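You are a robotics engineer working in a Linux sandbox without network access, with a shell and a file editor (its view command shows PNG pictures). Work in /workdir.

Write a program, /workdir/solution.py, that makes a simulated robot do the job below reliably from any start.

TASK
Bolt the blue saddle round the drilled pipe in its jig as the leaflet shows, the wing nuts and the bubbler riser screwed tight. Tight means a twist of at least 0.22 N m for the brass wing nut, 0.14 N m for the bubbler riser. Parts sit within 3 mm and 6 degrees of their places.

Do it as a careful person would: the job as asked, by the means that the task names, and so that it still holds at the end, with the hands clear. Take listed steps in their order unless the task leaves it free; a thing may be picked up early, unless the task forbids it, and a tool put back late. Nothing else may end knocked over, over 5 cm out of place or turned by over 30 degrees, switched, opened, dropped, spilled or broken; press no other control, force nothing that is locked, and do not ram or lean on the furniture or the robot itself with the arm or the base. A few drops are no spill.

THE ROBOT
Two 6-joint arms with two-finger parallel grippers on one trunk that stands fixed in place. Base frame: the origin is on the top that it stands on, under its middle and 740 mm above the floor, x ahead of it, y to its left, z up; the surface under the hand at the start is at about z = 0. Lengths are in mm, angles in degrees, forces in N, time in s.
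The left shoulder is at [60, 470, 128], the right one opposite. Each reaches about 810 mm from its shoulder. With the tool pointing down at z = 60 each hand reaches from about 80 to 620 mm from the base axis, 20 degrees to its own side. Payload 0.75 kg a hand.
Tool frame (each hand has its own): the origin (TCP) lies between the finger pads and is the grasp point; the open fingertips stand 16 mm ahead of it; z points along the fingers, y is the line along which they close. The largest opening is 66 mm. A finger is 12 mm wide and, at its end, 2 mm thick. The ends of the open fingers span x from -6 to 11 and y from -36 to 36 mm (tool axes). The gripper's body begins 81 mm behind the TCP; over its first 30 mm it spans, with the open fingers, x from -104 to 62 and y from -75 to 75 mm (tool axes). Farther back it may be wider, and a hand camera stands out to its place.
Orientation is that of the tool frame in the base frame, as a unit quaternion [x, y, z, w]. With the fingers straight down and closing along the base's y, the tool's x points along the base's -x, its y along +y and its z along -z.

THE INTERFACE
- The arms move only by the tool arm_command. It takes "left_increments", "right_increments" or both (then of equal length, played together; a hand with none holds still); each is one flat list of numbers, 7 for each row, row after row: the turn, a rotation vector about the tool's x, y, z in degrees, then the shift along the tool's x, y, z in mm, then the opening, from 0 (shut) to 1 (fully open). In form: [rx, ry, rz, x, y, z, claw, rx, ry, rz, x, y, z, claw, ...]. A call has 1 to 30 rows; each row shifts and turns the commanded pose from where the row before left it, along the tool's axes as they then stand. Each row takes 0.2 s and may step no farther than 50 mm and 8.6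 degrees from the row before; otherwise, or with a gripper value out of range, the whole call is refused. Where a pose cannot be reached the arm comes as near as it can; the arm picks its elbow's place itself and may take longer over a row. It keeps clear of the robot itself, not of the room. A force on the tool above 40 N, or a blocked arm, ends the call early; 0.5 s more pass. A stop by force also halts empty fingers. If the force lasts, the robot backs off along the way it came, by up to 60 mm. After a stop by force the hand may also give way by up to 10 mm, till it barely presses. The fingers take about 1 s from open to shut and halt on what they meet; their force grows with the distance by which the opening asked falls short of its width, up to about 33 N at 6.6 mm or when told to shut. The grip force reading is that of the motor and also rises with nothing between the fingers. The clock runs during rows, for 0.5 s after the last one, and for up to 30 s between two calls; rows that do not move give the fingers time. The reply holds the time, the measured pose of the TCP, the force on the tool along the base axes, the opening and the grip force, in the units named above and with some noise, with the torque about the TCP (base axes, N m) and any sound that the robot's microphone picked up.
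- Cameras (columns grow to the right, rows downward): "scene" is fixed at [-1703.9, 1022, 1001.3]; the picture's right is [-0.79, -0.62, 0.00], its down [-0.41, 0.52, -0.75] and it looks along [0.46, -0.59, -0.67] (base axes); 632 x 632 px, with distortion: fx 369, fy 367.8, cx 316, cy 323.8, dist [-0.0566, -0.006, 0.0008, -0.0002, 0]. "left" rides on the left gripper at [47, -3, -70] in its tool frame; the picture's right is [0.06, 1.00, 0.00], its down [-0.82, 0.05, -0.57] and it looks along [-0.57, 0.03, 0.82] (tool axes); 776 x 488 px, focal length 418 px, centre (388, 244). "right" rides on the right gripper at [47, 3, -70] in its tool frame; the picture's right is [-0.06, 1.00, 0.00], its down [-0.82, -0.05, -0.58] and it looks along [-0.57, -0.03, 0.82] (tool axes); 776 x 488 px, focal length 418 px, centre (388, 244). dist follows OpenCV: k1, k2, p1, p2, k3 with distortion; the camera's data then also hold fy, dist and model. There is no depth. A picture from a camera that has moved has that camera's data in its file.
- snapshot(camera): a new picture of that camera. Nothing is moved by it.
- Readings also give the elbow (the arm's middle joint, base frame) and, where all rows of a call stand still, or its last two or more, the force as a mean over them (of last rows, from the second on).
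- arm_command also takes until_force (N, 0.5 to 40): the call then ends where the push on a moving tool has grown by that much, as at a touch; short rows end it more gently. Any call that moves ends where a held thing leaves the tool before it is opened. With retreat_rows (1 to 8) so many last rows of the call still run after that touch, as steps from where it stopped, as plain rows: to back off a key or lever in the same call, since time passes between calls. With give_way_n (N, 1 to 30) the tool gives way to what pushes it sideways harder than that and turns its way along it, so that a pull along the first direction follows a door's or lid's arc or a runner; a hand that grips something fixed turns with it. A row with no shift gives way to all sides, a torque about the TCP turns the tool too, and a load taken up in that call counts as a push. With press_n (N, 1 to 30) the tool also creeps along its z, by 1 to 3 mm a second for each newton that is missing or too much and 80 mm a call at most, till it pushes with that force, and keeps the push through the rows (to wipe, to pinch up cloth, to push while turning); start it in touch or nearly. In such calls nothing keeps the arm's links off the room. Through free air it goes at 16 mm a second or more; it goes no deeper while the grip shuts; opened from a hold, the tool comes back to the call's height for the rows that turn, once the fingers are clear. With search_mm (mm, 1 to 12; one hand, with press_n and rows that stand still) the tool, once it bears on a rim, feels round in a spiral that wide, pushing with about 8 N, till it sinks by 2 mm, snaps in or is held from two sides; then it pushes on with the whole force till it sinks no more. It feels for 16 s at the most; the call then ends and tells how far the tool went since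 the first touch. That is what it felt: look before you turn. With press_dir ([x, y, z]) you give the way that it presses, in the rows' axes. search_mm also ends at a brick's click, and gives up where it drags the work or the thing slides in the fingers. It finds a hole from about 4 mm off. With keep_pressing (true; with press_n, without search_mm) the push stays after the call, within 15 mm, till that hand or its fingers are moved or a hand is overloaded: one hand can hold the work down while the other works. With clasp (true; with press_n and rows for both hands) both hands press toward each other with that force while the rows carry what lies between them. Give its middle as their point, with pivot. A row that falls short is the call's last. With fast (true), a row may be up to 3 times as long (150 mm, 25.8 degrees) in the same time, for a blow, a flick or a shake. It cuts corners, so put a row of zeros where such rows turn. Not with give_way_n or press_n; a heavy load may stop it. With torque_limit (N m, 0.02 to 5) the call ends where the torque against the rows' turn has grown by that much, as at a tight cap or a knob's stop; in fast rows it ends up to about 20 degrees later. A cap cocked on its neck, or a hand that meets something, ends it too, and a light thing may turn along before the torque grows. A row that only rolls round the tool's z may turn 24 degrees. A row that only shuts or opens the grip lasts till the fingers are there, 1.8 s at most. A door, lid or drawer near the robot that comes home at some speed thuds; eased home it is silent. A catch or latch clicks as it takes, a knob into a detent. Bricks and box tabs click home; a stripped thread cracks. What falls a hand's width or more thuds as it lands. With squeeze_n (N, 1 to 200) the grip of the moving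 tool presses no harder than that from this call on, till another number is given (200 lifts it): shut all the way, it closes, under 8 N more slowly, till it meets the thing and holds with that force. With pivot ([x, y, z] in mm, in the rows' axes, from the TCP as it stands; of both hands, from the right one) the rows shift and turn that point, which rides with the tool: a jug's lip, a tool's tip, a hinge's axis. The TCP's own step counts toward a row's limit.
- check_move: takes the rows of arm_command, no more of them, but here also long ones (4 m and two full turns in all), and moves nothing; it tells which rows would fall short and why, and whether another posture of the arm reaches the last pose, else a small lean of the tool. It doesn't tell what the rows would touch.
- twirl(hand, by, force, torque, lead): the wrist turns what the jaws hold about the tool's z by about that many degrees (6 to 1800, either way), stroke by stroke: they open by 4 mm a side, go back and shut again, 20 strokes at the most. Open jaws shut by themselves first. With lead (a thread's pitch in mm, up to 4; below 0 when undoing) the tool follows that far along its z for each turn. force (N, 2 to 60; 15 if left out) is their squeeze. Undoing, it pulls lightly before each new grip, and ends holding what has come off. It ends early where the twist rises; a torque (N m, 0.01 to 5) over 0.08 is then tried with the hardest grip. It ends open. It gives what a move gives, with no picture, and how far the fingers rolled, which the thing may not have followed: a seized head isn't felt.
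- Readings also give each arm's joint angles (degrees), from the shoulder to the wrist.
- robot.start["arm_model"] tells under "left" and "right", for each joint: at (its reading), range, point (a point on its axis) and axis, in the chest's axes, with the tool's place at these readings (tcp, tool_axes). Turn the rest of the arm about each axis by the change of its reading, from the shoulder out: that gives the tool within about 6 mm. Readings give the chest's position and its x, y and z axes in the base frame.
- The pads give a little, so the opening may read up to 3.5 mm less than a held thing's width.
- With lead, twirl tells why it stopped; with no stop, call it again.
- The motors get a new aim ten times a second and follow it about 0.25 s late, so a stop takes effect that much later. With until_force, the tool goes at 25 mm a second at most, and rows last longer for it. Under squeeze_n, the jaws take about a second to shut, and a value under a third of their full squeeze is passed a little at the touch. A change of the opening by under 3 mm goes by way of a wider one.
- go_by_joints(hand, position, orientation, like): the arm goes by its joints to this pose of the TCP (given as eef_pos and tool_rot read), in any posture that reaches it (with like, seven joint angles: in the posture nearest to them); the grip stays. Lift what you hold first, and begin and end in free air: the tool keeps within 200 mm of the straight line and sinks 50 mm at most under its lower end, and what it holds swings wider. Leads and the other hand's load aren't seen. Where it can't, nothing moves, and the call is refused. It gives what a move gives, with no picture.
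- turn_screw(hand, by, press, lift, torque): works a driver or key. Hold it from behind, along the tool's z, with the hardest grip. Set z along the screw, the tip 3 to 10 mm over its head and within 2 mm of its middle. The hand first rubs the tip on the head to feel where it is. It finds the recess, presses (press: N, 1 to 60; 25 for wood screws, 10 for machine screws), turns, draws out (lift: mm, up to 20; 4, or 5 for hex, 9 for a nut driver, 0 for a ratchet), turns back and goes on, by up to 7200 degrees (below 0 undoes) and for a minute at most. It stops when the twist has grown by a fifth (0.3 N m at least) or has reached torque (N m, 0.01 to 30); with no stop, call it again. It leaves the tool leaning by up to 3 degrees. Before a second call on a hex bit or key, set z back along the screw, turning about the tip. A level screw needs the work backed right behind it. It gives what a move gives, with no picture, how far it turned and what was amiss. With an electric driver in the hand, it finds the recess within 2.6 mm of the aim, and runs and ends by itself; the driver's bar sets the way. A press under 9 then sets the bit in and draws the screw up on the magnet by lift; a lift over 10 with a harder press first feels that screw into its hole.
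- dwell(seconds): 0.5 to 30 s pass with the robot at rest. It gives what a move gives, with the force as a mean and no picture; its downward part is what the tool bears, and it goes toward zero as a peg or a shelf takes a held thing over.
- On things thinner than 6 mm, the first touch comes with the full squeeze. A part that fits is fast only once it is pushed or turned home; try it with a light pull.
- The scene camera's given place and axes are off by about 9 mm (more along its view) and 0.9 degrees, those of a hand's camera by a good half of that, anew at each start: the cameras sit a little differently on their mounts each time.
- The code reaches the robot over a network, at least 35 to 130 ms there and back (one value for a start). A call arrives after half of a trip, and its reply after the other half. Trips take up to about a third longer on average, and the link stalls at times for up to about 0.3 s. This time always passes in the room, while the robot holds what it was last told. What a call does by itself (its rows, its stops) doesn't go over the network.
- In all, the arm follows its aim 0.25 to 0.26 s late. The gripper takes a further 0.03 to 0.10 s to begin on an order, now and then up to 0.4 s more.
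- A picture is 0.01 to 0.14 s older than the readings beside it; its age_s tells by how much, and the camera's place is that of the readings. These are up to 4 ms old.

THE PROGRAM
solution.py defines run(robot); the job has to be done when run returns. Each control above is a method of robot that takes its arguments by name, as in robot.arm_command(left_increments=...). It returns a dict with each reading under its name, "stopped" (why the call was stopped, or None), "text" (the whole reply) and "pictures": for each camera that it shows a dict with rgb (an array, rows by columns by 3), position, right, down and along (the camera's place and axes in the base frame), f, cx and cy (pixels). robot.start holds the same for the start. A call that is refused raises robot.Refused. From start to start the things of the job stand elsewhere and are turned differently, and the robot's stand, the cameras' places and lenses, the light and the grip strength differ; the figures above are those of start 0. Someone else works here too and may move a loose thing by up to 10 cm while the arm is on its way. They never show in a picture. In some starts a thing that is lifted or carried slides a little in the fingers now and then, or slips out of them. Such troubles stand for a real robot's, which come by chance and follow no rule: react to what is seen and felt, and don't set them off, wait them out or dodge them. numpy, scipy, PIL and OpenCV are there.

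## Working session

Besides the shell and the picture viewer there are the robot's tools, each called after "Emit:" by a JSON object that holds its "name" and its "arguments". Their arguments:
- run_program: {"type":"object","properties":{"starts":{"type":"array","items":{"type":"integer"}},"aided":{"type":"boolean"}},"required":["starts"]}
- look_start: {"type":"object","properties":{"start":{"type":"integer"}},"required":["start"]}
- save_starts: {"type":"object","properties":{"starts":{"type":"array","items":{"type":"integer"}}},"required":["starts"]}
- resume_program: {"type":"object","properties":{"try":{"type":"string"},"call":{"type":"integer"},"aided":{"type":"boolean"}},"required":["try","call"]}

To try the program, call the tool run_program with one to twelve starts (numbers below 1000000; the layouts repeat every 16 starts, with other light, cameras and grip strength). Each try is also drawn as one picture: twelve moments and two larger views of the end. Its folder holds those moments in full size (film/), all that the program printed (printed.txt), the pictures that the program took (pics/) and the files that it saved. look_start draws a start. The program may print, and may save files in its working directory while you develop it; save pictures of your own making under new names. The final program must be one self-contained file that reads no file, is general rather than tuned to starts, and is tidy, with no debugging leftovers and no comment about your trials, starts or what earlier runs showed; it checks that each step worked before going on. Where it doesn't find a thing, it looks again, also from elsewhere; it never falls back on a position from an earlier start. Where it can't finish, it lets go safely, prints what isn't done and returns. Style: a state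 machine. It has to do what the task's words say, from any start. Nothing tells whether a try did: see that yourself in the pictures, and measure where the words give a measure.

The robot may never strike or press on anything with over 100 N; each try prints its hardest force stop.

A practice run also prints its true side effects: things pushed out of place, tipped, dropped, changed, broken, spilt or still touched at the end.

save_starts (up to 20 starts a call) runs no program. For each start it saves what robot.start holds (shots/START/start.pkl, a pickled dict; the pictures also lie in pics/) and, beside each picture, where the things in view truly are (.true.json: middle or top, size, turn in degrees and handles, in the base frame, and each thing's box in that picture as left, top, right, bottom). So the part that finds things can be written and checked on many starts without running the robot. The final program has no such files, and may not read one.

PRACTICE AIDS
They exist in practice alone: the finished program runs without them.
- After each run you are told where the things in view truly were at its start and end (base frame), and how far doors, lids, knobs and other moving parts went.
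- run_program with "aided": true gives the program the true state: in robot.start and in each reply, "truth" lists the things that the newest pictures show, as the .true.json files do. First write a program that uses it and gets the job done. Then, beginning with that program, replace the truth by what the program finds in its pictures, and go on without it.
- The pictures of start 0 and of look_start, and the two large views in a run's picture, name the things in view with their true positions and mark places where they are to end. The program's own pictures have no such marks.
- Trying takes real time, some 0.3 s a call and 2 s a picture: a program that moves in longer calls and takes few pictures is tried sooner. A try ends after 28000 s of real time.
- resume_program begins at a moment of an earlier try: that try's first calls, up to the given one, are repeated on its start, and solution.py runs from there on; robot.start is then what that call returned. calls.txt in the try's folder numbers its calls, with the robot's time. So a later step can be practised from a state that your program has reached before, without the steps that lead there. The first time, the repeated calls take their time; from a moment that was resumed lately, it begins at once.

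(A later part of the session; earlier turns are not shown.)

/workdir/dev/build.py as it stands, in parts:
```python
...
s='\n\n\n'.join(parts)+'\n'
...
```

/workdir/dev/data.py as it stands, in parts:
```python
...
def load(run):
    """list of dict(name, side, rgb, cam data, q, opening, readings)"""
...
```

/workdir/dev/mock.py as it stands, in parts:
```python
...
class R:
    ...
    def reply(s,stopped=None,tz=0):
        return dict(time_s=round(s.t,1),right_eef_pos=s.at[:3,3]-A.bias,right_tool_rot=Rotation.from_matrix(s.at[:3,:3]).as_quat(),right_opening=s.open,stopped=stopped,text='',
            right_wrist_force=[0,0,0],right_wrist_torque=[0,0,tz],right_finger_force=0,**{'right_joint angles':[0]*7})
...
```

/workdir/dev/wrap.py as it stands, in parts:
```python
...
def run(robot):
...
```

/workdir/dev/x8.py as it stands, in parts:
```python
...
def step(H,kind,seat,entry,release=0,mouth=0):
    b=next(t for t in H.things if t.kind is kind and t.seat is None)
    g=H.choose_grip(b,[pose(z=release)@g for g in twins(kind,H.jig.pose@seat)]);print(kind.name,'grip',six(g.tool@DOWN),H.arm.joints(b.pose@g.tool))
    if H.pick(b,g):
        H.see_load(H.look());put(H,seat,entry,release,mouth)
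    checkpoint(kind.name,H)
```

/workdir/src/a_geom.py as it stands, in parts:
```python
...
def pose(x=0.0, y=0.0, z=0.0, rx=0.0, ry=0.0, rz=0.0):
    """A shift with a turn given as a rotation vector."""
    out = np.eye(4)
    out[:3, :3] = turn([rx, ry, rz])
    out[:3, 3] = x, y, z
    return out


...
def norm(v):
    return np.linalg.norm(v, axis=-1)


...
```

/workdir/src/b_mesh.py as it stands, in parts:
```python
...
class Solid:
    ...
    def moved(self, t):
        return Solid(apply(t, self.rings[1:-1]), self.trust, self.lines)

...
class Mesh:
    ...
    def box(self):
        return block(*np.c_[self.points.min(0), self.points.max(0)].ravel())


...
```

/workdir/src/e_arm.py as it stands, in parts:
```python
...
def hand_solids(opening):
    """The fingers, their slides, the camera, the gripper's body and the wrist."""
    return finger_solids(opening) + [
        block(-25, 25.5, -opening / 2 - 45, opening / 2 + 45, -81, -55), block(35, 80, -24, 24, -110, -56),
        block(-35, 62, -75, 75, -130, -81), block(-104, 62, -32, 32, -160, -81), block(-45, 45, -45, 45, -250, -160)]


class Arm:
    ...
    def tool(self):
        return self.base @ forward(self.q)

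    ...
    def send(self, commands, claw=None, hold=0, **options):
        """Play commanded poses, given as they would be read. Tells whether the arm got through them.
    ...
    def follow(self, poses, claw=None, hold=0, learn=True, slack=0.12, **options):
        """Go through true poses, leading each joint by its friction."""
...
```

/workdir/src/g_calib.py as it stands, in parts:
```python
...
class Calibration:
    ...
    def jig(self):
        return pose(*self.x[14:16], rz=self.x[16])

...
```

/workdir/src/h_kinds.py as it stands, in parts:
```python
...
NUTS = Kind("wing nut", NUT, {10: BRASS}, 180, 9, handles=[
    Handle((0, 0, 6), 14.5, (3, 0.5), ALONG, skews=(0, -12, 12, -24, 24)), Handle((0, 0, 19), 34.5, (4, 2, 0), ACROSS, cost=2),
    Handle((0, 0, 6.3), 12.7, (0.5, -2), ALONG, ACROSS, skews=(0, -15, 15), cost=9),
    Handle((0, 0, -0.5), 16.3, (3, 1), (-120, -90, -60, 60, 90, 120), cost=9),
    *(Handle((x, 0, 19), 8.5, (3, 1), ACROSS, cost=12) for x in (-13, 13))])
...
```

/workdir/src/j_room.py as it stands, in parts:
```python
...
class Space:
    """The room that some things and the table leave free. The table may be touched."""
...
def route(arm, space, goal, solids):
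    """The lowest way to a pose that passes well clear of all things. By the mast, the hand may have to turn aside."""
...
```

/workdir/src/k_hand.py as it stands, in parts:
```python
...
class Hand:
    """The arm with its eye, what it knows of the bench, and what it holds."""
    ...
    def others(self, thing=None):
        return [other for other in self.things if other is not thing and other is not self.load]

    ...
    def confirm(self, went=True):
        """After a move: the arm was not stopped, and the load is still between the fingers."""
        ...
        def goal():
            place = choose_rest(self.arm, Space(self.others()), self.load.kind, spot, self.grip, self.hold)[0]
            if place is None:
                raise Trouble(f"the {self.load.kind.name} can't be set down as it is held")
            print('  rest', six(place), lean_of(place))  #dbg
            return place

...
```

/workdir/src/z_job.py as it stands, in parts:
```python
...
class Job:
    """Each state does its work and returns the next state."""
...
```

Emit:
{"name": "run_program", "arguments": {"starts": [49,35,38,39,58,43], "aided": true}}

```text
start 49: the program ran to its end; ended at 70 s after 49 calls; force stops 0; side effects: none; picture: runs/029_start49/film.png
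truly, at the start (base frame, mm): lower saddle half middle [136.0, -19.0, 10.0], turned -175.0 degrees; drilled pipe middle [414.0, -262.0, 25.0], turned -110.0 degrees; saddle outlet middle [393.0, -480.0, 22.0], turned -105.0 degrees; brass wing nut middle [309.0, -370.0, 12.0], turned 51.0 degrees; bubbler riser middle [178.0, -307.0, 44.0], turned 5.0 degrees; torn diaphragm middle [440.0, 330.0, 16.0], turned -90.0 degrees; green valve bonnet middle [350.0, 650.0, 29.0], turned -90.0 degrees; valve leaflet middle [629.0, 460.0, 133.0], turned -90.0 degrees; tray middle [380.0, 225.0, 12.0], turned -90.0 degrees; pipe rest middle [413.0, -261.0, 11.0], turned -110.0 degrees; test gauge middle [245.0, -600.0, 44.0], turned -90.0 degrees; saddle leaflet middle [610.0, -227.0, 133.0], turned -93.0 degrees; pump parts board middle [160.0, -600.0, 10.0], turned -90.0 degrees; washer board middle [203.0, 118.0, 8.0], turned -95.0 degrees
truly, at the end (base frame, mm): lower saddle half middle [136.0, -19.0, 10.0], turned -175.0 degrees; drilled pipe middle [414.0, -262.0, 25.0], turned -110.0 degrees; orange grommet middle [202.0, -74.0, 11.0], turned -13.0 degrees; saddle outlet middle [393.0, -480.0, 22.0], turned -105.0 degrees; saddle washer middle [148.0, 123.0, 17.0], turned -95.0 degrees; brass wing nut middle [91.0, -231.0, 12.0], turned 76.0 degrees; bubbler riser middle [178.0, -307.0, 44.0], turned 5.0 degrees; pipe rest middle [413.0, -261.0, 11.0], turned -110.0 degrees; torn diaphragm middle [440.0, 330.0, 16.0], turned -90.0 degrees; green valve bonnet middle [350.0, 650.0, 29.0], turned -90.0 degrees; valve leaflet middle [629.0, 460.0, 133.0], turned -90.0 degrees; saddle leaflet middle [610.0, -227.0, 133.0], turned -93.0 degrees; tray middle [380.0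, 225.0, 12.0], turned -90.0 degrees; washer board middle [203.0, 118.0, 8.0], turned -95.0 degrees; test gauge middle [245.0, -600.0, 44.0], turned -90.0 degrees
AttributeError: Can't get local object 'body.<locals>.tighten'

 cpu 23

start 35: the program ran to its end; ended at 75 s after 50 calls; force stops 0; side effects: none; picture: runs/029_start35/film.png
truly, at the start (base frame, mm): lower saddle half middle [181.0, -78.0, 10.0], turned -146.0 degrees; drilled pipe middle [429.0, -213.0, 25.0], turned -90.0 degrees; orange grommet middle [271.0, -34.0, 11.0], turned 157.0 degrees; saddle outlet middle [471.0, -483.0, 22.0], turned 173.0 degrees; saddle bolt middle [380.0, -56.0, 15.0], turned -34.0 degrees; saddle washer middle [309.0, 78.0, 17.0], turned -98.0 degrees; saddle washer middle [364.0, 71.0, 17.0], turned -98.0 degrees; brass wing nut middle [425.0, -370.0, 12.0], turned -131.0 degrees; brass wing nut middle [326.0, -433.0, 12.0], turned -179.0 degrees; bubbler riser middle [154.0, -176.0, 44.0], turned 144.0 degrees; washer board middle [364.0, 71.0, 8.0], turned -98.0 degrees; new diaphragm middle [270.0, 245.0, 16.0], turned -90.0 degrees; tray middle [380.0, 225.0, 12.0], turned -90.0 degrees; saddle leaflet middle [595.0, -53.0, 133.0], turned -83.0 degrees; pipe rest middle [428.0, -213.0, 11.0], turned -90.0 degrees; test gauge middle [245.0, -600.0, 44.0], turned -90.0 degrees
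truly, at the end (base frame, mm): lower saddle half middle [181.0, -78.0, 10.0], turned -146.0 degrees; drilled pipe middle [429.0, -213.0, 25.0], turned -90.0 degrees; orange grommet middle [271.0, -34.0, 11.0], turned 157.0 degrees; saddle outlet middle [471.0, -483.0, 22.0], turned 173.0 degrees; saddle bolt middle [380.0, -56.0, 15.0], turned -34.0 degrees; saddle washer middle [309.0, 78.0, 17.0], turned -98.0 degrees; saddle washer middle [364.0, 71.0, 17.0], turned -98.0 degrees; bubbler riser middle [154.0, -176.0, 44.0], turned 144.0 degrees; pipe rest middle [428.0, -213.0, 11.0], turned -90.0 degrees; washer board middle [364.0, 71.0, 8.0], turned -98.0 degrees; saddle leaflet middle [595.0, -53.0, 133.0], turned -83.0 degrees; valve leaflet middle [629.0, 460.0, 133.0], turned -90.0 degrees; torn diaphragm middle [440.0, 330.0, 16.0], turned -90.0 degrees; green valve bonnet middle [350.0, 650.0, 29.0], turned -90.0 degrees; tray middle [380.0, 225.0, 12.0], turned -90.0 degrees; new diaphragm middle [270.0, 245.0, 16.0], turned -90.0 degrees
AttributeError: Can't get local object 'body.<locals>.tighten'

 cpu 26

start 38: the program ran to its end; ended at 76 s after 49 calls; force stops 0; side effects: none; picture: runs/029_start38/film.png
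truly, at the start (base frame, mm): lower saddle half middle [188.0, 27.0, 10.0], turned -164.0 degrees; drilled pipe middle [406.0, -179.0, 25.0], turned -99.0 degrees; saddle outlet middle [449.0, -410.0, 22.0], turned -152.0 degrees; brass wing nut middle [238.0, -478.0, 12.0], turned 63.0 degrees; bubbler riser middle [211.0, -418.0, 44.0], turned -61.0 degrees; valve leaflet middle [629.0, 460.0, 133.0], turned -90.0 degrees; torn diaphragm middle [440.0, 330.0, 16.0], turned -90.0 degrees; green valve bonnet middle [350.0, 650.0, 29.0], turned -90.0 degrees; test gauge middle [245.0, -600.0, 44.0], turned -90.0 degrees; tray middle [380.0, 225.0, 12.0], turned -90.0 degrees; pump parts board middle [160.0, -600.0, 10.0], turned -90.0 degrees; new diaphragm middle [270.0, 245.0, 16.0], turned -90.0 degrees; pipe rest middle [405.0, -179.0, 11.0], turned -99.0 degrees; saddle leaflet middle [624.0, -267.0, 133.0], turned -91.0 degrees
truly, at the end (base frame, mm): lower saddle half middle [188.0, 27.0, 10.0], turned -164.0 degrees; drilled pipe middle [406.0, -179.0, 25.0], turned -99.0 degrees; orange grommet middle [202.0, -169.0, 11.0], turned -107.0 degrees; saddle bolt middle [203.0, -262.0, 15.0], turned -112.0 degrees; brass wing nut middle [115.0, -279.0, 12.0], turned 157.0 degrees; bubbler riser middle [211.0, -418.0, 44.0], turned -61.0 degrees; pipe rest middle [405.0, -179.0, 11.0], turned -99.0 degrees; washer board middle [421.0, 68.0, 8.0], turned -111.0 degrees; valve leaflet middle [629.0, 460.0, 133.0], turned -90.0 degrees; saddle leaflet middle [624.0, -267.0, 133.0], turned -91.0 degrees; torn diaphragm middle [440.0, 330.0, 16.0], turned -90.0 degrees; green valve bonnet middle [350.0, 650.0, 29.0], turned -90.0 degrees; tray middle [380.0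, 225.0, 12.0], turned -90.0 degrees; new diaphragm middle [270.0, 245.0, 16.0], turned -90.0 degrees; test gauge middle [245.0, -600.0, 44.0], turned -90.0 degrees
AttributeError: Can't get local object 'body.<locals>.tighten'

 cpu 22

start 39: the program ran to its end; ended at 74 s after 49 calls; force stops 0; side effects: none; picture: runs/029_start39/film.png
truly, at the start (base frame, mm): lower saddle half middle [87.0, -248.0, 10.0], turned 23.0 degrees; drilled pipe middle [393.0, -198.0, 25.0], turned -91.0 degrees; saddle outlet middle [204.0, -435.0, 22.0], turned -122.0 degrees; saddle bolt middle [326.0, -80.0, 15.0], turned -86.0 degrees; brass wing nut middle [307.0, -425.0, 12.0], turned 136.0 degrees; brass wing nut middle [264.0, -598.0, 12.0], turned 64.0 degrees; bubbler riser middle [323.0, -316.0, 44.0], turned 13.0 degrees; valve leaflet middle [579.0, 410.0, 133.0], turned -90.0 degrees; green valve bonnet middle [300.0, 600.0, 29.0], turned -90.0 degrees; torn diaphragm middle [390.0, 280.0, 16.0], turned -90.0 degrees; saddle leaflet middle [568.0, -362.0, 133.0], turned -88.0 degrees; pipe rest middle [392.0, -198.0, 11.0], turned -91.0 degrees; test gauge middle [195.0, -650.0, 44.0], turned -90.0 degrees; tray middle [330.0, 175.0, 12.0], turned -90.0 degrees; new diaphragm middle [220.0, 195.0, 16.0], turned -90.0 degrees; pump parts board middle [110.0, -650.0, 10.0], turned -90.0 degrees
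truly, at the end (base frame, mm): lower saddle half middle [87.0, -248.0, 10.0], turned 23.0 degrees; drilled pipe middle [393.0, -198.0, 25.0], turned -91.0 degrees; saddle outlet middle [204.0, -435.0, 22.0], turned -122.0 degrees; saddle bolt middle [159.0, -221.0, 15.0], turned -143.0 degrees; saddle bolt middle [326.0, -80.0, 15.0], turned -86.0 degrees; bubbler riser middle [323.0, -316.0, 44.0], turned 13.0 degrees; pipe rest middle [392.0, -198.0, 11.0], turned -91.0 degrees; washer board middle [306.0, 15.0, 8.0], turned -55.0 degrees; valve leaflet middle [579.0, 410.0, 133.0], turned -90.0 degrees; green valve bonnet middle [300.0, 600.0, 29.0], turned -90.0 degrees; saddle leaflet middle [568.0, -362.0, 133.0], turned -88.0 degrees; torn diaphragm middle [390.0, 280.0, 16.0], turned -90.0 degrees; tray middle [330.0, 175.0, 12.0], turned -90.0 degrees; new diaphragm middle [220.0, 195.0, 16.0], turned -90.0 degrees
AttributeError: Can't get local object 'body.<locals>.tighten'

 cpu 28

start 58: the program ran to its end; ended at 73 s after 49 calls; force stops 0; side effects: none; picture: runs/029_start58/film.png
truly, at the start (base frame, mm): lower saddle half middle [188.0, -115.0, 10.0], turned -67.0 degrees; drilled pipe middle [426.0, -352.0, 25.0], turned -85.0 degrees; saddle outlet middle [186.0, -487.0, 22.0], turned -1.0 degrees; bubbler riser middle [201.0, -301.0, 44.0], turned -89.0 degrees; green valve bonnet middle [350.0, 550.0, 29.0], turned -90.0 degrees; pipe rest middle [425.0, -352.0, 11.0], turned -85.0 degrees; valve leaflet middle [629.0, 360.0, 133.0], turned -90.0 degrees; saddle leaflet middle [601.0, -302.0, 133.0], turned -88.0 degrees; torn diaphragm middle [440.0, 230.0, 16.0], turned -90.0 degrees; test gauge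 middle [245.0, -700.0, 44.0], turned -90.0 degrees; pump parts board middle [160.0, -700.0, 10.0], turned -90.0 degrees; tray middle [380.0, 125.0, 12.0], turned -90.0 degrees; new diaphragm middle [270.0, 145.0, 16.0], turned -90.0 degrees
truly, at the end (base frame, mm): lower saddle half middle [188.0, -115.0, 10.0], turned -67.0 degrees; drilled pipe middle [426.0, -352.0, 25.0], turned -85.0 degrees; orange grommet middle [316.0, -122.0, 11.0], turned 15.0 degrees; saddle outlet middle [186.0, -487.0, 22.0], turned -1.0 degrees; brass wing nut middle [158.0, -354.0, 12.0], turned 138.0 degrees; bubbler riser middle [201.0, -301.0, 44.0], turned -89.0 degrees; pipe rest middle [425.0, -352.0, 11.0], turned -85.0 degrees; green valve bonnet middle [350.0, 550.0, 29.0], turned -90.0 degrees; valve leaflet middle [629.0, 360.0, 133.0], turned -90.0 degrees; saddle leaflet middle [601.0, -302.0, 133.0], turned -88.0 degrees; washer board middle [298.0, -8.0, 8.0], turned -90.0 degrees; torn diaphragm middle [440.0, 230.0, 16.0], turned -90.0 degrees; tray middle [380.0, 125.0, 12.0], turned -90.0 degrees; new diaphragm middle [270.0, 145.0, 16.0], turned -90.0 degrees; test gauge middle [245.0, -700.0, 44.0], turned -90.0 degrees
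AttributeError: Can't get local object 'body.<locals>.tighten'

 cpu 24

start 43: the program ran to its end; ended at 71 s after 49 calls; force stops 0; side effects: none; picture: runs/029_start43/film.png
truly, at the start (base frame, mm): lower saddle half middle [102.0, 51.0, 10.0], turned 15.0 degrees; drilled pipe middle [418.0, -273.0, 25.0], turned -88.0 degrees; saddle outlet middle [381.0, -448.0, 22.0], turned -39.0 degrees; brass wing nut middle [316.0, -355.0, 12.0], turned -40.0 degrees; bubbler riser middle [165.0, -327.0, 44.0], turned -85.0 degrees; valve leaflet middle [629.0, 460.0, 133.0], turned -90.0 degrees; torn diaphragm middle [440.0, 330.0, 16.0], turned -90.0 degrees; pipe rest middle [417.0, -273.0, 11.0], turned -88.0 degrees; green valve bonnet middle [350.0, 650.0, 29.0], turned -90.0 degrees; test gauge middle [245.0, -600.0, 44.0], turned -90.0 degrees; saddle leaflet middle [580.0, -241.0, 133.0], turned -93.0 degrees; tray middle [380.0, 225.0, 12.0], turned -90.0 degrees; new diaphragm middle [270.0, 245.0, 16.0], turned -90.0 degrees; pump parts board middle [160.0, -600.0, 10.0], turned -90.0 degrees
truly, at the end (base frame, mm): lower saddle half middle [102.0, 51.0, 10.0], turned 15.0 degrees; drilled pipe middle [418.0, -273.0, 25.0], turned -88.0 degrees; orange grommet middle [189.0, -124.0, 11.0], turned 112.0 degrees; saddle outlet middle [381.0, -448.0, 22.0], turned -39.0 degrees; saddle bolt middle [295.0, -32.0, 15.0], turned 76.0 degrees; saddle bolt middle [264.0, -360.0, 15.0], turned 177.0 degrees; brass wing nut middle [316.0, -355.0, 12.0], turned -40.0 degrees; brass wing nut middle [179.0, -380.0, 12.0], turned -172.0 degrees; bubbler riser middle [165.0, -327.0, 44.0], turned -85.0 degrees; pipe rest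 middle [417.0, -273.0, 11.0], turned -88.0 degrees; saddle leaflet middle [580.0, -241.0, 133.0], turned -93.0 degrees; valve leaflet middle [629.0, 460.0, 133.0], turned -90.0 degrees; washer board middle [402.0, 93.0, 8.0], turned -95.0 degrees; torn diaphragm middle [440.0, 330.0, 16.0], turned -90.0 degrees; green valve bonnet middle [350.0, 650.0, 29.0], turned -90.0 degrees; tray middle [380.0, 225.0, 12.0], turned -90.0 degrees
AttributeError: Can't get local object 'body.<locals>.tighten'

 cpu 24
```

```bash
cd /workdir; cat dev/drop.py; ls; ls src; wc -l src/*
```

```text
_travel=Hand.travel
DROP=dict(rng=None,plan={})
def _travel2(s,goal,claw=None):
    if s.load and DROP['plan'].get(s.load.kind.name) and norm(goal[:2,3]-s.jig.pose[:2,3])<90 and norm(goal[:2,3]-s.arm.tool[:2,3])>60:
        DROP['plan'][s.load.kind.name]-=1
        arm=s.arm;solids=hand_solids(round(arm.opening))+[s.load.mesh.box.moved(s.hold)]
        way=route(arm,Space(s.others()),goal,solids);k=int(DROP['rng'].uniform(.45,.95)*len(way))
        print('TESTDROP',s.load.kind.name,k,len(way),way[k][:3,3])
        arm.follow(way[:k],None,fast=True);arm.follow(way[k:k+1],arm.opening+8,fast=True,hold=1);arm.send([],0,hold=2);s.confirm()
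    return _travel(s,goal,claw)
Hand.travel=_travel2
def body(robot):
    global PATIENCE
    PATIENCE=14
    DROP['rng']=rng=np.random.default_rng(int(abs(sum(robot.start['right_eef_pos']))*10))
    for n in rng.choice(['washer','washer','wing nut','bolt','grommet','bubbler riser'],2,replace=False): DROP['plan'][str(n)]=1
    print(DROP['plan'])
    job=Job(robot);_t=job.tighten
    def tighten():
        if job.step.passes==0 and job.hand.arm.reply['time_s']>(680 if job.step.kind is NUTS else 1100) and not any(s.passes for s in job.steps if s.kind is job.step.kind):
            job.step.tight=True;print('SKIP');return job.choose
        return _t()
    job.tighten=tighten
    job.run(job.park_left)
dev
keep
pics
runs
shots
solution.py
src
start0
v
a_geom.py
b_mesh.py
c_view.py
d_kin.py
e_arm.py
f_models.py
g_calib.py
h_kinds.py
i_find.py
j_room.py
k_hand.py
z_job.py
   124 src/a_geom.py
   109 src/b_mesh.py
   204 src/c_view.py
    26 src/d_kin.py
   244 src/e_arm.py
    82 src/f_models.py
    91 src/g_calib.py
   220 src/h_kinds.py
   242 src/i_find.py
   139 src/j_room.py
   429 src/k_hand.py
   280 src/z_job.py
  2190 total
```

```bash
cd /workdir; cat dev/build.py; cat src/z_job.py
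```

```text
import glob,sys,pickle,base64,zlib
"""build.py final | dev [files] [run@call]"""
parts=[open(f).read().strip('\n') for f in sorted(glob.glob('/workdir/src/*.py'))]
s='\n\n\n'.join(parts)+'\n'
if sys.argv[1]=='final': s=''.join(l for l in s.splitlines(True) if not l.rstrip().endswith('#dbg'))
else:
    for f in sys.argv[2:]:
        if '@' in f:
            run,call=f.split('@');st=pickle.load(open(f'/workdir/runs/{run}/states.pkl','rb'))[int(call)]
            s+=f"\nCALL0={call}\nSTATE={base64.b64encode(zlib.compress(st[1])).decode()!r}\n";print('state',st[0])
        else: s+='\n\n'+open(f).read()
    s+=open('/workdir/dev/wrap.py').read()
compile(s,'solution.py','exec')
open('/workdir/solution.py','w').write(s)
# ---------------------------------------------------------------- the job, as a state machine

SURVEY = [(50, 190, 330, -8, 0), (80, 210, 310, 0, 0), (78, 340, 310, 0, 0), (60, 440, 310, 15, 0), (38, 380, 310, 0, 0),
          (40, 380, 310, 0, 90), (10, 380, 310, 0, 90), (-20, 320, 310, 0, 90), (-30, 200, 310, 0, 90),
          (25, 200, 310, 0, 40), (0, 300, 310, 0, -40), (-5, 440, 310, 15, -160), (50, 380, 310, 0, -160)]
TOUR = [(200, -110, 0, 0), (220, -60, 15, -10), (280, 10, 25, 15), (230, 45, -15, 0), (170, 80, -5, -20),
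        (220, 110, 15, 0), (200, 170, 0, 10)]
BENCH = (40, 570, -670, 200)
PATIENCE = 16
PATIENCE = 10  #dbg
STOCK = {PIPES: 1, OUTLETS: 1, LOWERS: 1, RACKS: 1, RISERS: 1, GROMMETS: 1, NUTS: 2, BOLTS: 2, WASHERS: 2}


class Job:
    """Each state does its work and returns the next state."""

    def __init__(self, robot):
        self.robot, self.hand = robot, Hand(robot)
        self.steps = leaflet_steps()
        self.step = self.trouble = None
        self.setbacks, self.overview, self.last_seen, self.vain = 0, [], {}, []
        self.pipe_is_true = self.disturbed = False

    def run(self, state):
        while state:
            print('>>', state.__name__, self.step and self.step.kind.name, self.hand.arm.reply['time_s'])  #dbg
            try:
                state = state()
            except Trouble as trouble:
                print('TROUBLE', trouble)  #dbg
                self.trouble, self.setbacks = trouble, self.setbacks + 1
                if isinstance(trouble, Gone):
                    self.last_seen[trouble.thing.kind] = trouble.thing.middle
                    self.vain.append(trouble.thing.middle)
                state = self.recover if self.setbacks < PATIENCE else self.give_up

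    def sweep(self):
        pictures = []
        for view in SURVEY:
            self.hand.move(radial(*view), claw=FULL_OPENING)
            pictures.append(self.hand.arm.look())
        self.overview = pictures[:]
        return pictures

    def take_in(self, pictures, kind, fallen=False):
        """Add the things of a kind that are not known yet."""
        things = self.hand.things
        missing = STOCK.get(kind, 1) - sum(thing.kind is kind for thing in things)
        found = search(pictures, kind, things, BENCH, missing, fallen, 0.55) if missing else []
        missing and print('  found', kind.name, [(six(t.pose), round(t.merit, 2)) for t in found])  #dbg
        things += found

    def pursue(self, pictures, kind, area, least, trust):
        """Add one thing of a kind, however it lies. Others look like it from afar, so each is looked at from near by;
        what lies where the hand has reached in vain is trusted less."""
        def credit(thing):
            return thing.merit - 0.15 * sum(norm(thing.middle - point) < 20 for point in self.vain)

        hand, found = self.hand, []
        hints = search(pictures, kind, hand.things, area, 5, True, least)
        for hint in sorted(hints, key=lambda hint: -credit(hint) * (0.5 + hint.share)):
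            print('  hint', kind.name, six(hint.pose), round(lean_of(hint.pose)), round(hint.merit, 2), round(hint.share, 2))  #dbg
            near = hand.look_at(hint.middle, 160 + 1.5 * kind.size, 3)
            found += search(near, kind, hand.things, square(hint.middle, 10 + kind.size), 1, True, 0.5)
            print('  found', kind.name, [(six(t.pose), round(lean_of(t.pose)), round(t.merit, 2)) for t in found])  #dbg
            if found and credit(found[-1]) > 0.62:
                break
        found = sorted((thing for thing in found if credit(thing) > trust), key=credit)[-1:]
        hand.things += found
        return bool(found)

    # ---- states

    def park_left(self):
        """The left arm is not needed; it goes out of the way."""
        start, shoulder = self.robot.start, SHOULDER[:2] * [1, -1]
        at, axes = np.array(start["left_eef_pos"]), Rotation.from_quat(start["left_tool_rot"]).as_matrix()
        if at[1] < shoulder[1] - 70:
            rows = []
            for goal in (np.r_[shoulder + 380 * unit(at[:2] - shoulder), 290], np.r_[shoulder + [340, 0], 290]):
                count = int(norm(goal - at) / 45) + 1
                rows += [0, 0, 0, *((goal - at) @ axes / count).tolist(), 1] * count
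                at = goal
            self.robot.arm_command(left_increments=rows)
        return self.survey

    def survey(self):
        """Calibrate at the jig, and find what stands on the bench."""
        hand = self.hand
        arm, calibration = hand.arm, hand.calibration
        del hand.things[2:]
        arm.resync()
        hand.move(raised(arm, arm.tool, 310 - arm.tool[2, 3]), claw=FULL_OPENING)
        pictures = self.sweep()
        if not any(calibration.spot_jig(pictures[i], hand.jig.pose[:2, 3]) for i in (0, 9, 12, 1)):
            raise Trouble("the jig is not to be seen")
        for picture in pictures:
            arm.register(picture)
            calibration.see_jig(picture)
        hand.move_jig()
        for picture in pictures:
            arm.register(picture)
        hand.things += [hand.jig, spot_leaflet(pictures, (530, -200)), spot_leaflet(pictures, (400, -880))]
        for view in TOUR:
            tool = viewpoint(apply(hand.jig.pose, [0, 0, 30]), *view)
            if np.isfinite(awkwardness(arm, tool, tool) + Space(hand.things).crowding(tool, FULL_OPENING)):
                hand.travel(tool)
                pictures.append(hand.look())
        for picture in pictures:
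            arm.register(picture)
        print(calibration.x, [(six(t.pose), t.merit) for t in hand.things[3:]])  #dbg
        for kind in STOCK:
            self.take_in(pictures, kind)
        cradles = [Thing(CRADLE, pose(*t.pose[:2, 3], rz=yaw_of(t.pose)), CRADLES)
                   for t in hand.things if t.kind is PIPES and t.pose[2, 3] > 21]
        hand.things += cradles
        self.take_in(pictures, CRADLES)
        for kind in STOCK:
            self.take_in(pictures, kind, fallen=True)
        return self.choose

    def choose(self):
        """Go on with the first step that is not done. Both wing nuts are started before they are run down in turns."""
        step = next((step for step in self.steps if not step.part), None)
        slack = [other for other in self.steps if other.part and not other.done]
        if slack and not (step and step.kind is slack[0].kind):
            step = max(slack, key=lambda other: other.height)
        checkpoint('choose ' + (step.kind.name if step else ''), self)  #dbg
        self.step = step
        if not step:
            return self.finish
        if self.setbacks >= PATIENCE:
            return self.give_up
        if self.disturbed:
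            return self.review
        if not self.pipe_is_true and (step.kind is OUTLETS or step.part):
            return self.true_pipe
        return self.tighten if step.part else self.fetch

    def find(self):
        """Look for the step's part: first round the place where it was last, then all over the bench."""
        hand, kind = self.hand, self.step.kind
        if kind in self.last_seen:
            point = self.last_seen.pop(kind) * [1, 1, 0] + 10 * UP
            if self.pursue(hand.look_at(point, 280, 3), kind, square(point, 135), 0.42, 0.48):
                return self.fetch
        hand.travel(radial(*SURVEY[0]), FULL_OPENING)
        if self.pursue(self.sweep(), kind, BENCH, 0.3, 0):
            return self.fetch
        raise Trouble(f"no {kind.name} is to be seen")

    def fetch(self):
        """Take up a part for the step; if no grip can bring it straight to its seat, take it to set it down anew."""
        hand, step = self.hand, self.step
        loose = [thing for thing in hand.things if thing.kind is step.kind and thing.seat is None]
        if not loose or step.kind in self.last_seen:
            return self.find
        thing = min(loose, key=lambda thing: norm(thing.middle - apply(hand.jig.pose, step.seat[:3, 3])))
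        arm, space, grips = hand.arm, Space(hand.others(thing)), thing.grips()
        grip = choose_grip(arm, space, thing, [grip for grip in grips if grip.straight or not step.pitch],
                           lambda grip: hand.choose_place(step, grip, grip.hold, space)[2], hand.tried)
        if grip:
            hand.pick(thing, grip)
            return self.fit
        spot = free_spot(self.overview, hand.others(thing))
        grip = choose_grip(arm, space, thing, grips,
                           lambda grip: choose_rest(arm, space, step.kind, spot, grip, grip.hold)[1], hand.tried)
        if not grip:
            raise hand.lose(thing, "can't be gripped where it lies")
        hand.pick(thing, grip)
        return self.set_down

    def set_down(self):
        """Leave the load on the table, where it is then found anew."""
        hand, part = self.hand, self.hand.load
        hand.set_down(free_spot(self.overview, hand.others()))
        hand.things.remove(part)
        self.last_seen[part.kind], self.setbacks = part.middle, self.setbacks + 1
        return self.choose

    def fit(self):
        """Put the load in its place. If it slips out right over it, it may well have dropped in."""
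        hand, step, part = self.hand, self.step, self.hand.load
        self.pipe_is_true &= step.kind is RISERS
        try:
            hand.insert(step)
        except Gone:
            if norm((inv(hand.jig.pose) @ part.pose)[:2, 3] - step.aim()[:2, 3]) > 6:
                raise
            hand.things.append(part)
        lift = pose(z=step.release if step.pitch else 0, rz=yaw_of(inv(hand.jig.pose) @ part.pose))
        step.part, part.seat = part, pose(*step.aim()[:3, 3]) @ lift
        hand.move_jig()
        hand.let_go()
        return self.check

    def check(self):
        """See that the part sits in its place, and how the parts sit on which later ones are centred."""
        hand, step, part = self.hand, self.step, self.step.part
        picture = hand.look()
        hand.inspect(step, picture)
        if not step.sits_well():
            step.part = part.seat = None
            raise Trouble(f"the {step.kind.name} sits badly")
        for base in {later.base for later in self.steps if later.base and later.base.part and not later.part} - {step}:
            hand.update(base, hand.measure(base, [picture]), 0.45)
        return self.choose

    def review(self):
        """Look again at the part that was laid in last, in case it has been disturbed."""
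        fitted, self.disturbed = [step for step in self.steps if step.part], False
        if not fitted or fitted[-1].twist:
            return self.choose
        self.step = fitted[-1]
        return self.check

    def true_pipe(self):
        """The pipe rolls easily; its hole must be on top before it is covered and before it is clamped."""
        pipe = next(step for step in self.steps if step.kind is PIPES)
        self.pipe_is_true = not self.hand.true_pipe(pipe, self.step.kind is not OUTLETS)
        if self.pipe_is_true:
            return self.choose
        for step in self.steps:
            if step.base is pipe and step.part:
                step.part.seat = step.aim()
        self.hand.move_jig()
        raise Trouble("the pipe does not lie true")

    def tighten(self):
        """Screw a part on. It is tight when, seen at its seat and turned once more, it bears its twist at once.
        Where one wing nut goes down, the other may come slack."""
        hand, step = self.hand, self.step
        step.passes += 1
        turned, firm = (hand.wind_nut if step.kind is NUTS else hand.wind_riser)(step)
        print('  wound', round(turned), firm, round(step.height, 1), truth('nut'), truth('half'), truth('pipe'), truth('riser'))  #dbg
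        step.turned += turned
        if turned > 60:
            for other in self.steps:
                other.tight &= other.kind is not step.kind
        elif firm and step.height > 0.6 * step.release > step.pitch * step.turned / 360:
            raise Trouble(f"the {step.kind.name} binds before it is home")
        else:
            step.tight = firm
        if not step.tight and step.passes > 9:
            raise Trouble(f"the {step.kind.name} does not get tight")
        return self.choose

    def recover(self):
        """Get the hand clear of things again after a trouble. A part that won't go in is set down and gripped anew."""
        hand, arm = self.hand, self.hand.arm
        self.disturbed |= bool(norm(arm.tool[:2, 3] - hand.jig.pose[:2, 3]) < 130)
        if not hand.load and arm.opening < FULL_OPENING - 3:
            arm.send([], min(arm.opening + 6, FULL_OPENING), hold=1)
        if arm.tool[2, 3] < 200:
            arm.move(raised(arm, arm.tool, 50), step=12)
        arm.resync()
        hand.confirm()
        return self.set_down if hand.load else self.choose if self.step else self.survey

    def give_up(self):
        """Let go safely and tell what is left."""
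        hand, arm = self.hand, self.hand.arm
        print("Not done:", ", ".join(step.kind.name for step in self.steps if not step.done), "-", self.trouble)
        try:
            if hand.load:
                hand.set_down(free_spot(self.overview, hand.others()))
        except Trouble as trouble:
            print("The part in the hand could not be set down with care:", trouble)
        arm.send([], min(arm.opening + 8, FULL_OPENING), hold=2)
        arm.move(raised(arm, arm.tool, 80), step=12)

    def finish(self):
        """Take the hand well away from the work."""
        self.hand.move(raised(self.hand.arm, self.hand.arm.tool, 80), claw=FULL_OPENING)
        print("Done: the saddle is bolted round the pipe; the wing nuts and the riser are tight.")


def run(robot):
    job = Job(robot)
    job.run(job.park_left)
```

```bash
cd /workdir; cat dev/wrap.py; cat > dev/drop.py <<'EOF'
_travel=Hand.travel
DROP=dict(rng=None,plan={})
def _travel2(s,goal,claw=None):
    if s.load and DROP['plan'].get(s.load.kind.name) and norm(goal[:2,3]-s.jig.pose[:2,3])<90 and norm(goal[:2,3]-s.arm.tool[:2,3])>60:
        DROP['plan'][s.load.kind.name]-=1
        arm=s.arm;solids=hand_solids(round(arm.opening))+[s.load.mesh.box.moved(s.hold)]
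        way=route(arm,Space(s.others()),goal,solids);k=int(DROP['rng'].uniform(.45,.95)*len(way))
        print('TESTDROP',s.load.kind.name,k,len(way),way[k][:3,3])
        arm.follow(way[:k],None,fast=True);arm.follow(way[k:k+1],arm.opening+8,fast=True,hold=1);arm.send([],0,hold=2);s.confirm()
    return _travel(s,goal,claw)
Hand.travel=_travel2
_tighten=Job.tighten
def tighten(job):
    if job.step.passes==0 and job.hand.arm.reply['time_s']>(680 if job.step.kind is NUTS else 1100) and not any(s.passes for s in job.steps if s.kind is job.step.kind):
        job.step.tight=True;print('SKIP');return job.choose
    return _tighten(job)
Job.tighten=tighten
def body(robot):
    global PATIENCE
    PATIENCE=14
    DROP['rng']=rng=np.random.default_rng(int(abs(sum(robot.start['right_eef_pos']))*10))
    for n in rng.choice(['washer','washer','wing nut','bolt','grommet','bubbler riser'],2,replace=False): DROP['plan'][str(n)]=1
    print(DROP['plan'])
    job=Job(robot)
    job.run(job.park_left)
EOF
python3 dev/build.py dev dev/drop.py; cat dev/mock.py | head -60
```

```text
# ======== dev wrapper
import pickle, contextlib, traceback, io, base64, zlib, sys, time as _time
np.set_printoptions(suppress=True, linewidth=200, precision=2)
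class Log:
    def __init__(s,r): s.r=r; s.start=r.start; s.log=[('start',{},s.strip(r.start))]; s.Refused=r.Refused; s.n=0; s.shots=0; s.fits=[]; s.states={}; s.last_truth=r.start.get('truth') or []
    def strip(s,d): return {k:({c:{a:b for a,b in p.items() if a!='rgb'} for c,p in v.items()} if k=='pictures' else v) for k,v in d.items()}
    def __getattr__(s,n):
        if n.startswith('__'): raise AttributeError(n)
        def f(**kw):
            s.n+=1
            d=getattr(s.r,n)(**kw); s.log.append((n,kw,s.strip(d))); s.shots+=n=='snapshot'
            if d.get('truth'): s.last_truth=d['truth']
            if d.get('stopped') or 'out of reach' in d['text'] or d.get('sound') or d.get('sounds'): print('   !',s.n,d.get('stopped'),[l for l in d['text'].split('\n') if not l.startswith(('left_','right_','chest','time'))])
            return d
        return f
_look=Arm.look
def _look2(s):
    p=_look(s);p.index=LOG.shots-1;return p
Arm.look=_look2
_refine=refine
def refine(pictures,thing,*a,**k):
    r=_refine(pictures,thing,*a,**k)
    LOG.fits.append((thing.kind.name,[(getattr(p,'index',-1),p.view@r.pose,p.view@thing.pose) for p in pictures],r.merit,r.pose));return r
def _shared():
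    out={k:v for k,v in globals().items() if isinstance(v,(Mesh,Kind))}
    return {**out,'LOG':LOG}
class _P(pickle.Pickler):
    def persistent_id(s,o):
        if isinstance(o,(Mesh,Kind,Log)): return next((('g',k) for k,v in _shared().items() if v is o),None)
        if isinstance(o,type) and globals().get(o.__name__) is o and o.__module__==Arm.__module__: return ('g',o.__name__)
        if isinstance(o,Picture): return ('g','_nothing')
_nothing=None
class _U(pickle.Unpickler):
    def persistent_load(s,k): return globals()[k[1]]
def checkpoint(name,obj):
    b=io.BytesIO();_P(b).dump(obj);LOG.states[CALL0+LOG.n]=(name,b.getvalue());print(f'== {name} @ call {CALL0+LOG.n} shot {LOG.shots}')
def restored():
    return _U(io.BytesIO(zlib.decompress(base64.b64decode(STATE)))).load()
def truth(name):
    return [(o['centre'],o['yaw'],o['tilt'],o['foot_top_z']) for o in LOG.last_truth if o['name'].endswith(name)]
CALL0=globals().get('CALL0',0);STATE=globals().get('STATE')
_body=globals().get('body') or run
def run(robot):
    robot=Log(robot);globals()['LOG']=robot;t0=_time.process_time()
    try:
        with open('out.txt','w') as f, contextlib.redirect_stdout(f):
            try: _body(robot)
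            except Exception: traceback.print_exc(file=f); print('CRASH',traceback.format_exc()[-200:])
    finally:
        pickle.dump(robot.log,open('log.pkl','wb'));pickle.dump(robot.fits,open('fits.pkl','wb'));pickle.dump(robot.states,open('states.pkl','wb'))
    print(''.join(open('out.txt').readlines()[-2:])[-300:],'cpu',round(_time.process_time()-t0))
"""mock.py run call: the state machine on a perfect robot with perfect sight, to catch slips of the pen"""
exec(open("/workdir/dev/lib.py").read())
import time
RUN=sys.argv[1];J=job_at(RUN,int(sys.argv[2]));H=J.hand;A=H.arm

N=Job.__new__(Job);Hand0=Hand;Hand=lambda r:H;Job.__init__(N,None);Hand=Hand0
N.overview=shots(RUN,J,range(13));J=N
for t in H.things:
    if t.kind: t.kind=t.kind
class R:
    Refused=KeyError
    def __init__(s): s.t=0;s.at=A.command.copy();s.open=66;s.calls=0;s.pics=0
    def reply(s,stopped=None,tz=0):
        return dict(time_s=round(s.t,1),right_eef_pos=s.at[:3,3]-A.bias,right_tool_rot=Rotation.from_matrix(s.at[:3,:3]).as_quat(),right_opening=s.open,stopped=stopped,text='',
            right_wrist_force=[0,0,0],right_wrist_torque=[0,0,tz],right_finger_force=0,**{'right_joint angles':[0]*7})
    def arm_command(s,right_increments,**k):
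        rows=np.reshape(right_increments,(-1,7));assert 0<len(rows)<=30;s.calls+=1
        m=3 if k.get('fast') else 1
        if J.step and J.step.part and J.step.twist and J.step.height<.5 and 'torque_limit' in k: rows=rows[:1]
        for r in rows:
            assert norm(r[:3])<=8.6*m and norm(r[3:6])<=50*m
            s.at=s.at@pose(*r[3:6],*r[:3]);s.t+=.2;s.open=66*r[6] or 24
            q=joints_for(s.at);assert (q>JOINT_LOW-.1).all() and (q<JOINT_HIGH+.1).all(),q
        s.t+=.6
        low=J.step and J.step.part and J.step.twist and J.step.height<.5
        return s.reply('torque' if low and 'torque_limit' in k else None,1)
    def go_by_joints(s,hand,position,orientation,like):
        s.at=frame(position+A.bias,Rotation.from_quat(orientation).as_matrix());return s.reply()
    def snapshot(s,camera):
        c=s.at@CAMERA_MOUNT;s.pics+=1
        return dict(pictures=dict(right=dict(rgb=np.zeros((488,776,3),np.uint8),f=418,cx=388,cy=244,position=c[:3,3],right=c[:3,0],down=c[:3,1],along=c[:3,2])))
H.tried=[];Arm.allows=lambda *a:True;time.sleep=lambda s:0
A.robot=H.robot=J.robot=R();A.lead=lambda q,w:np.zeros(6)
def refine(p,t,*a,**k):
    r=Thing(t.mesh,t.pose,t.kind,.8);r.support=r.last=np.float64(.8);return r
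Calibration.see_jig=lambda *a,**k:True
rolls=[5,0,0,0]
def roll_by_print(*a): return rolls.pop(0)
t0=time.time();J.run(J.choose);print(A.robot.calls,A.robot.pics,time.time()-t0)
```

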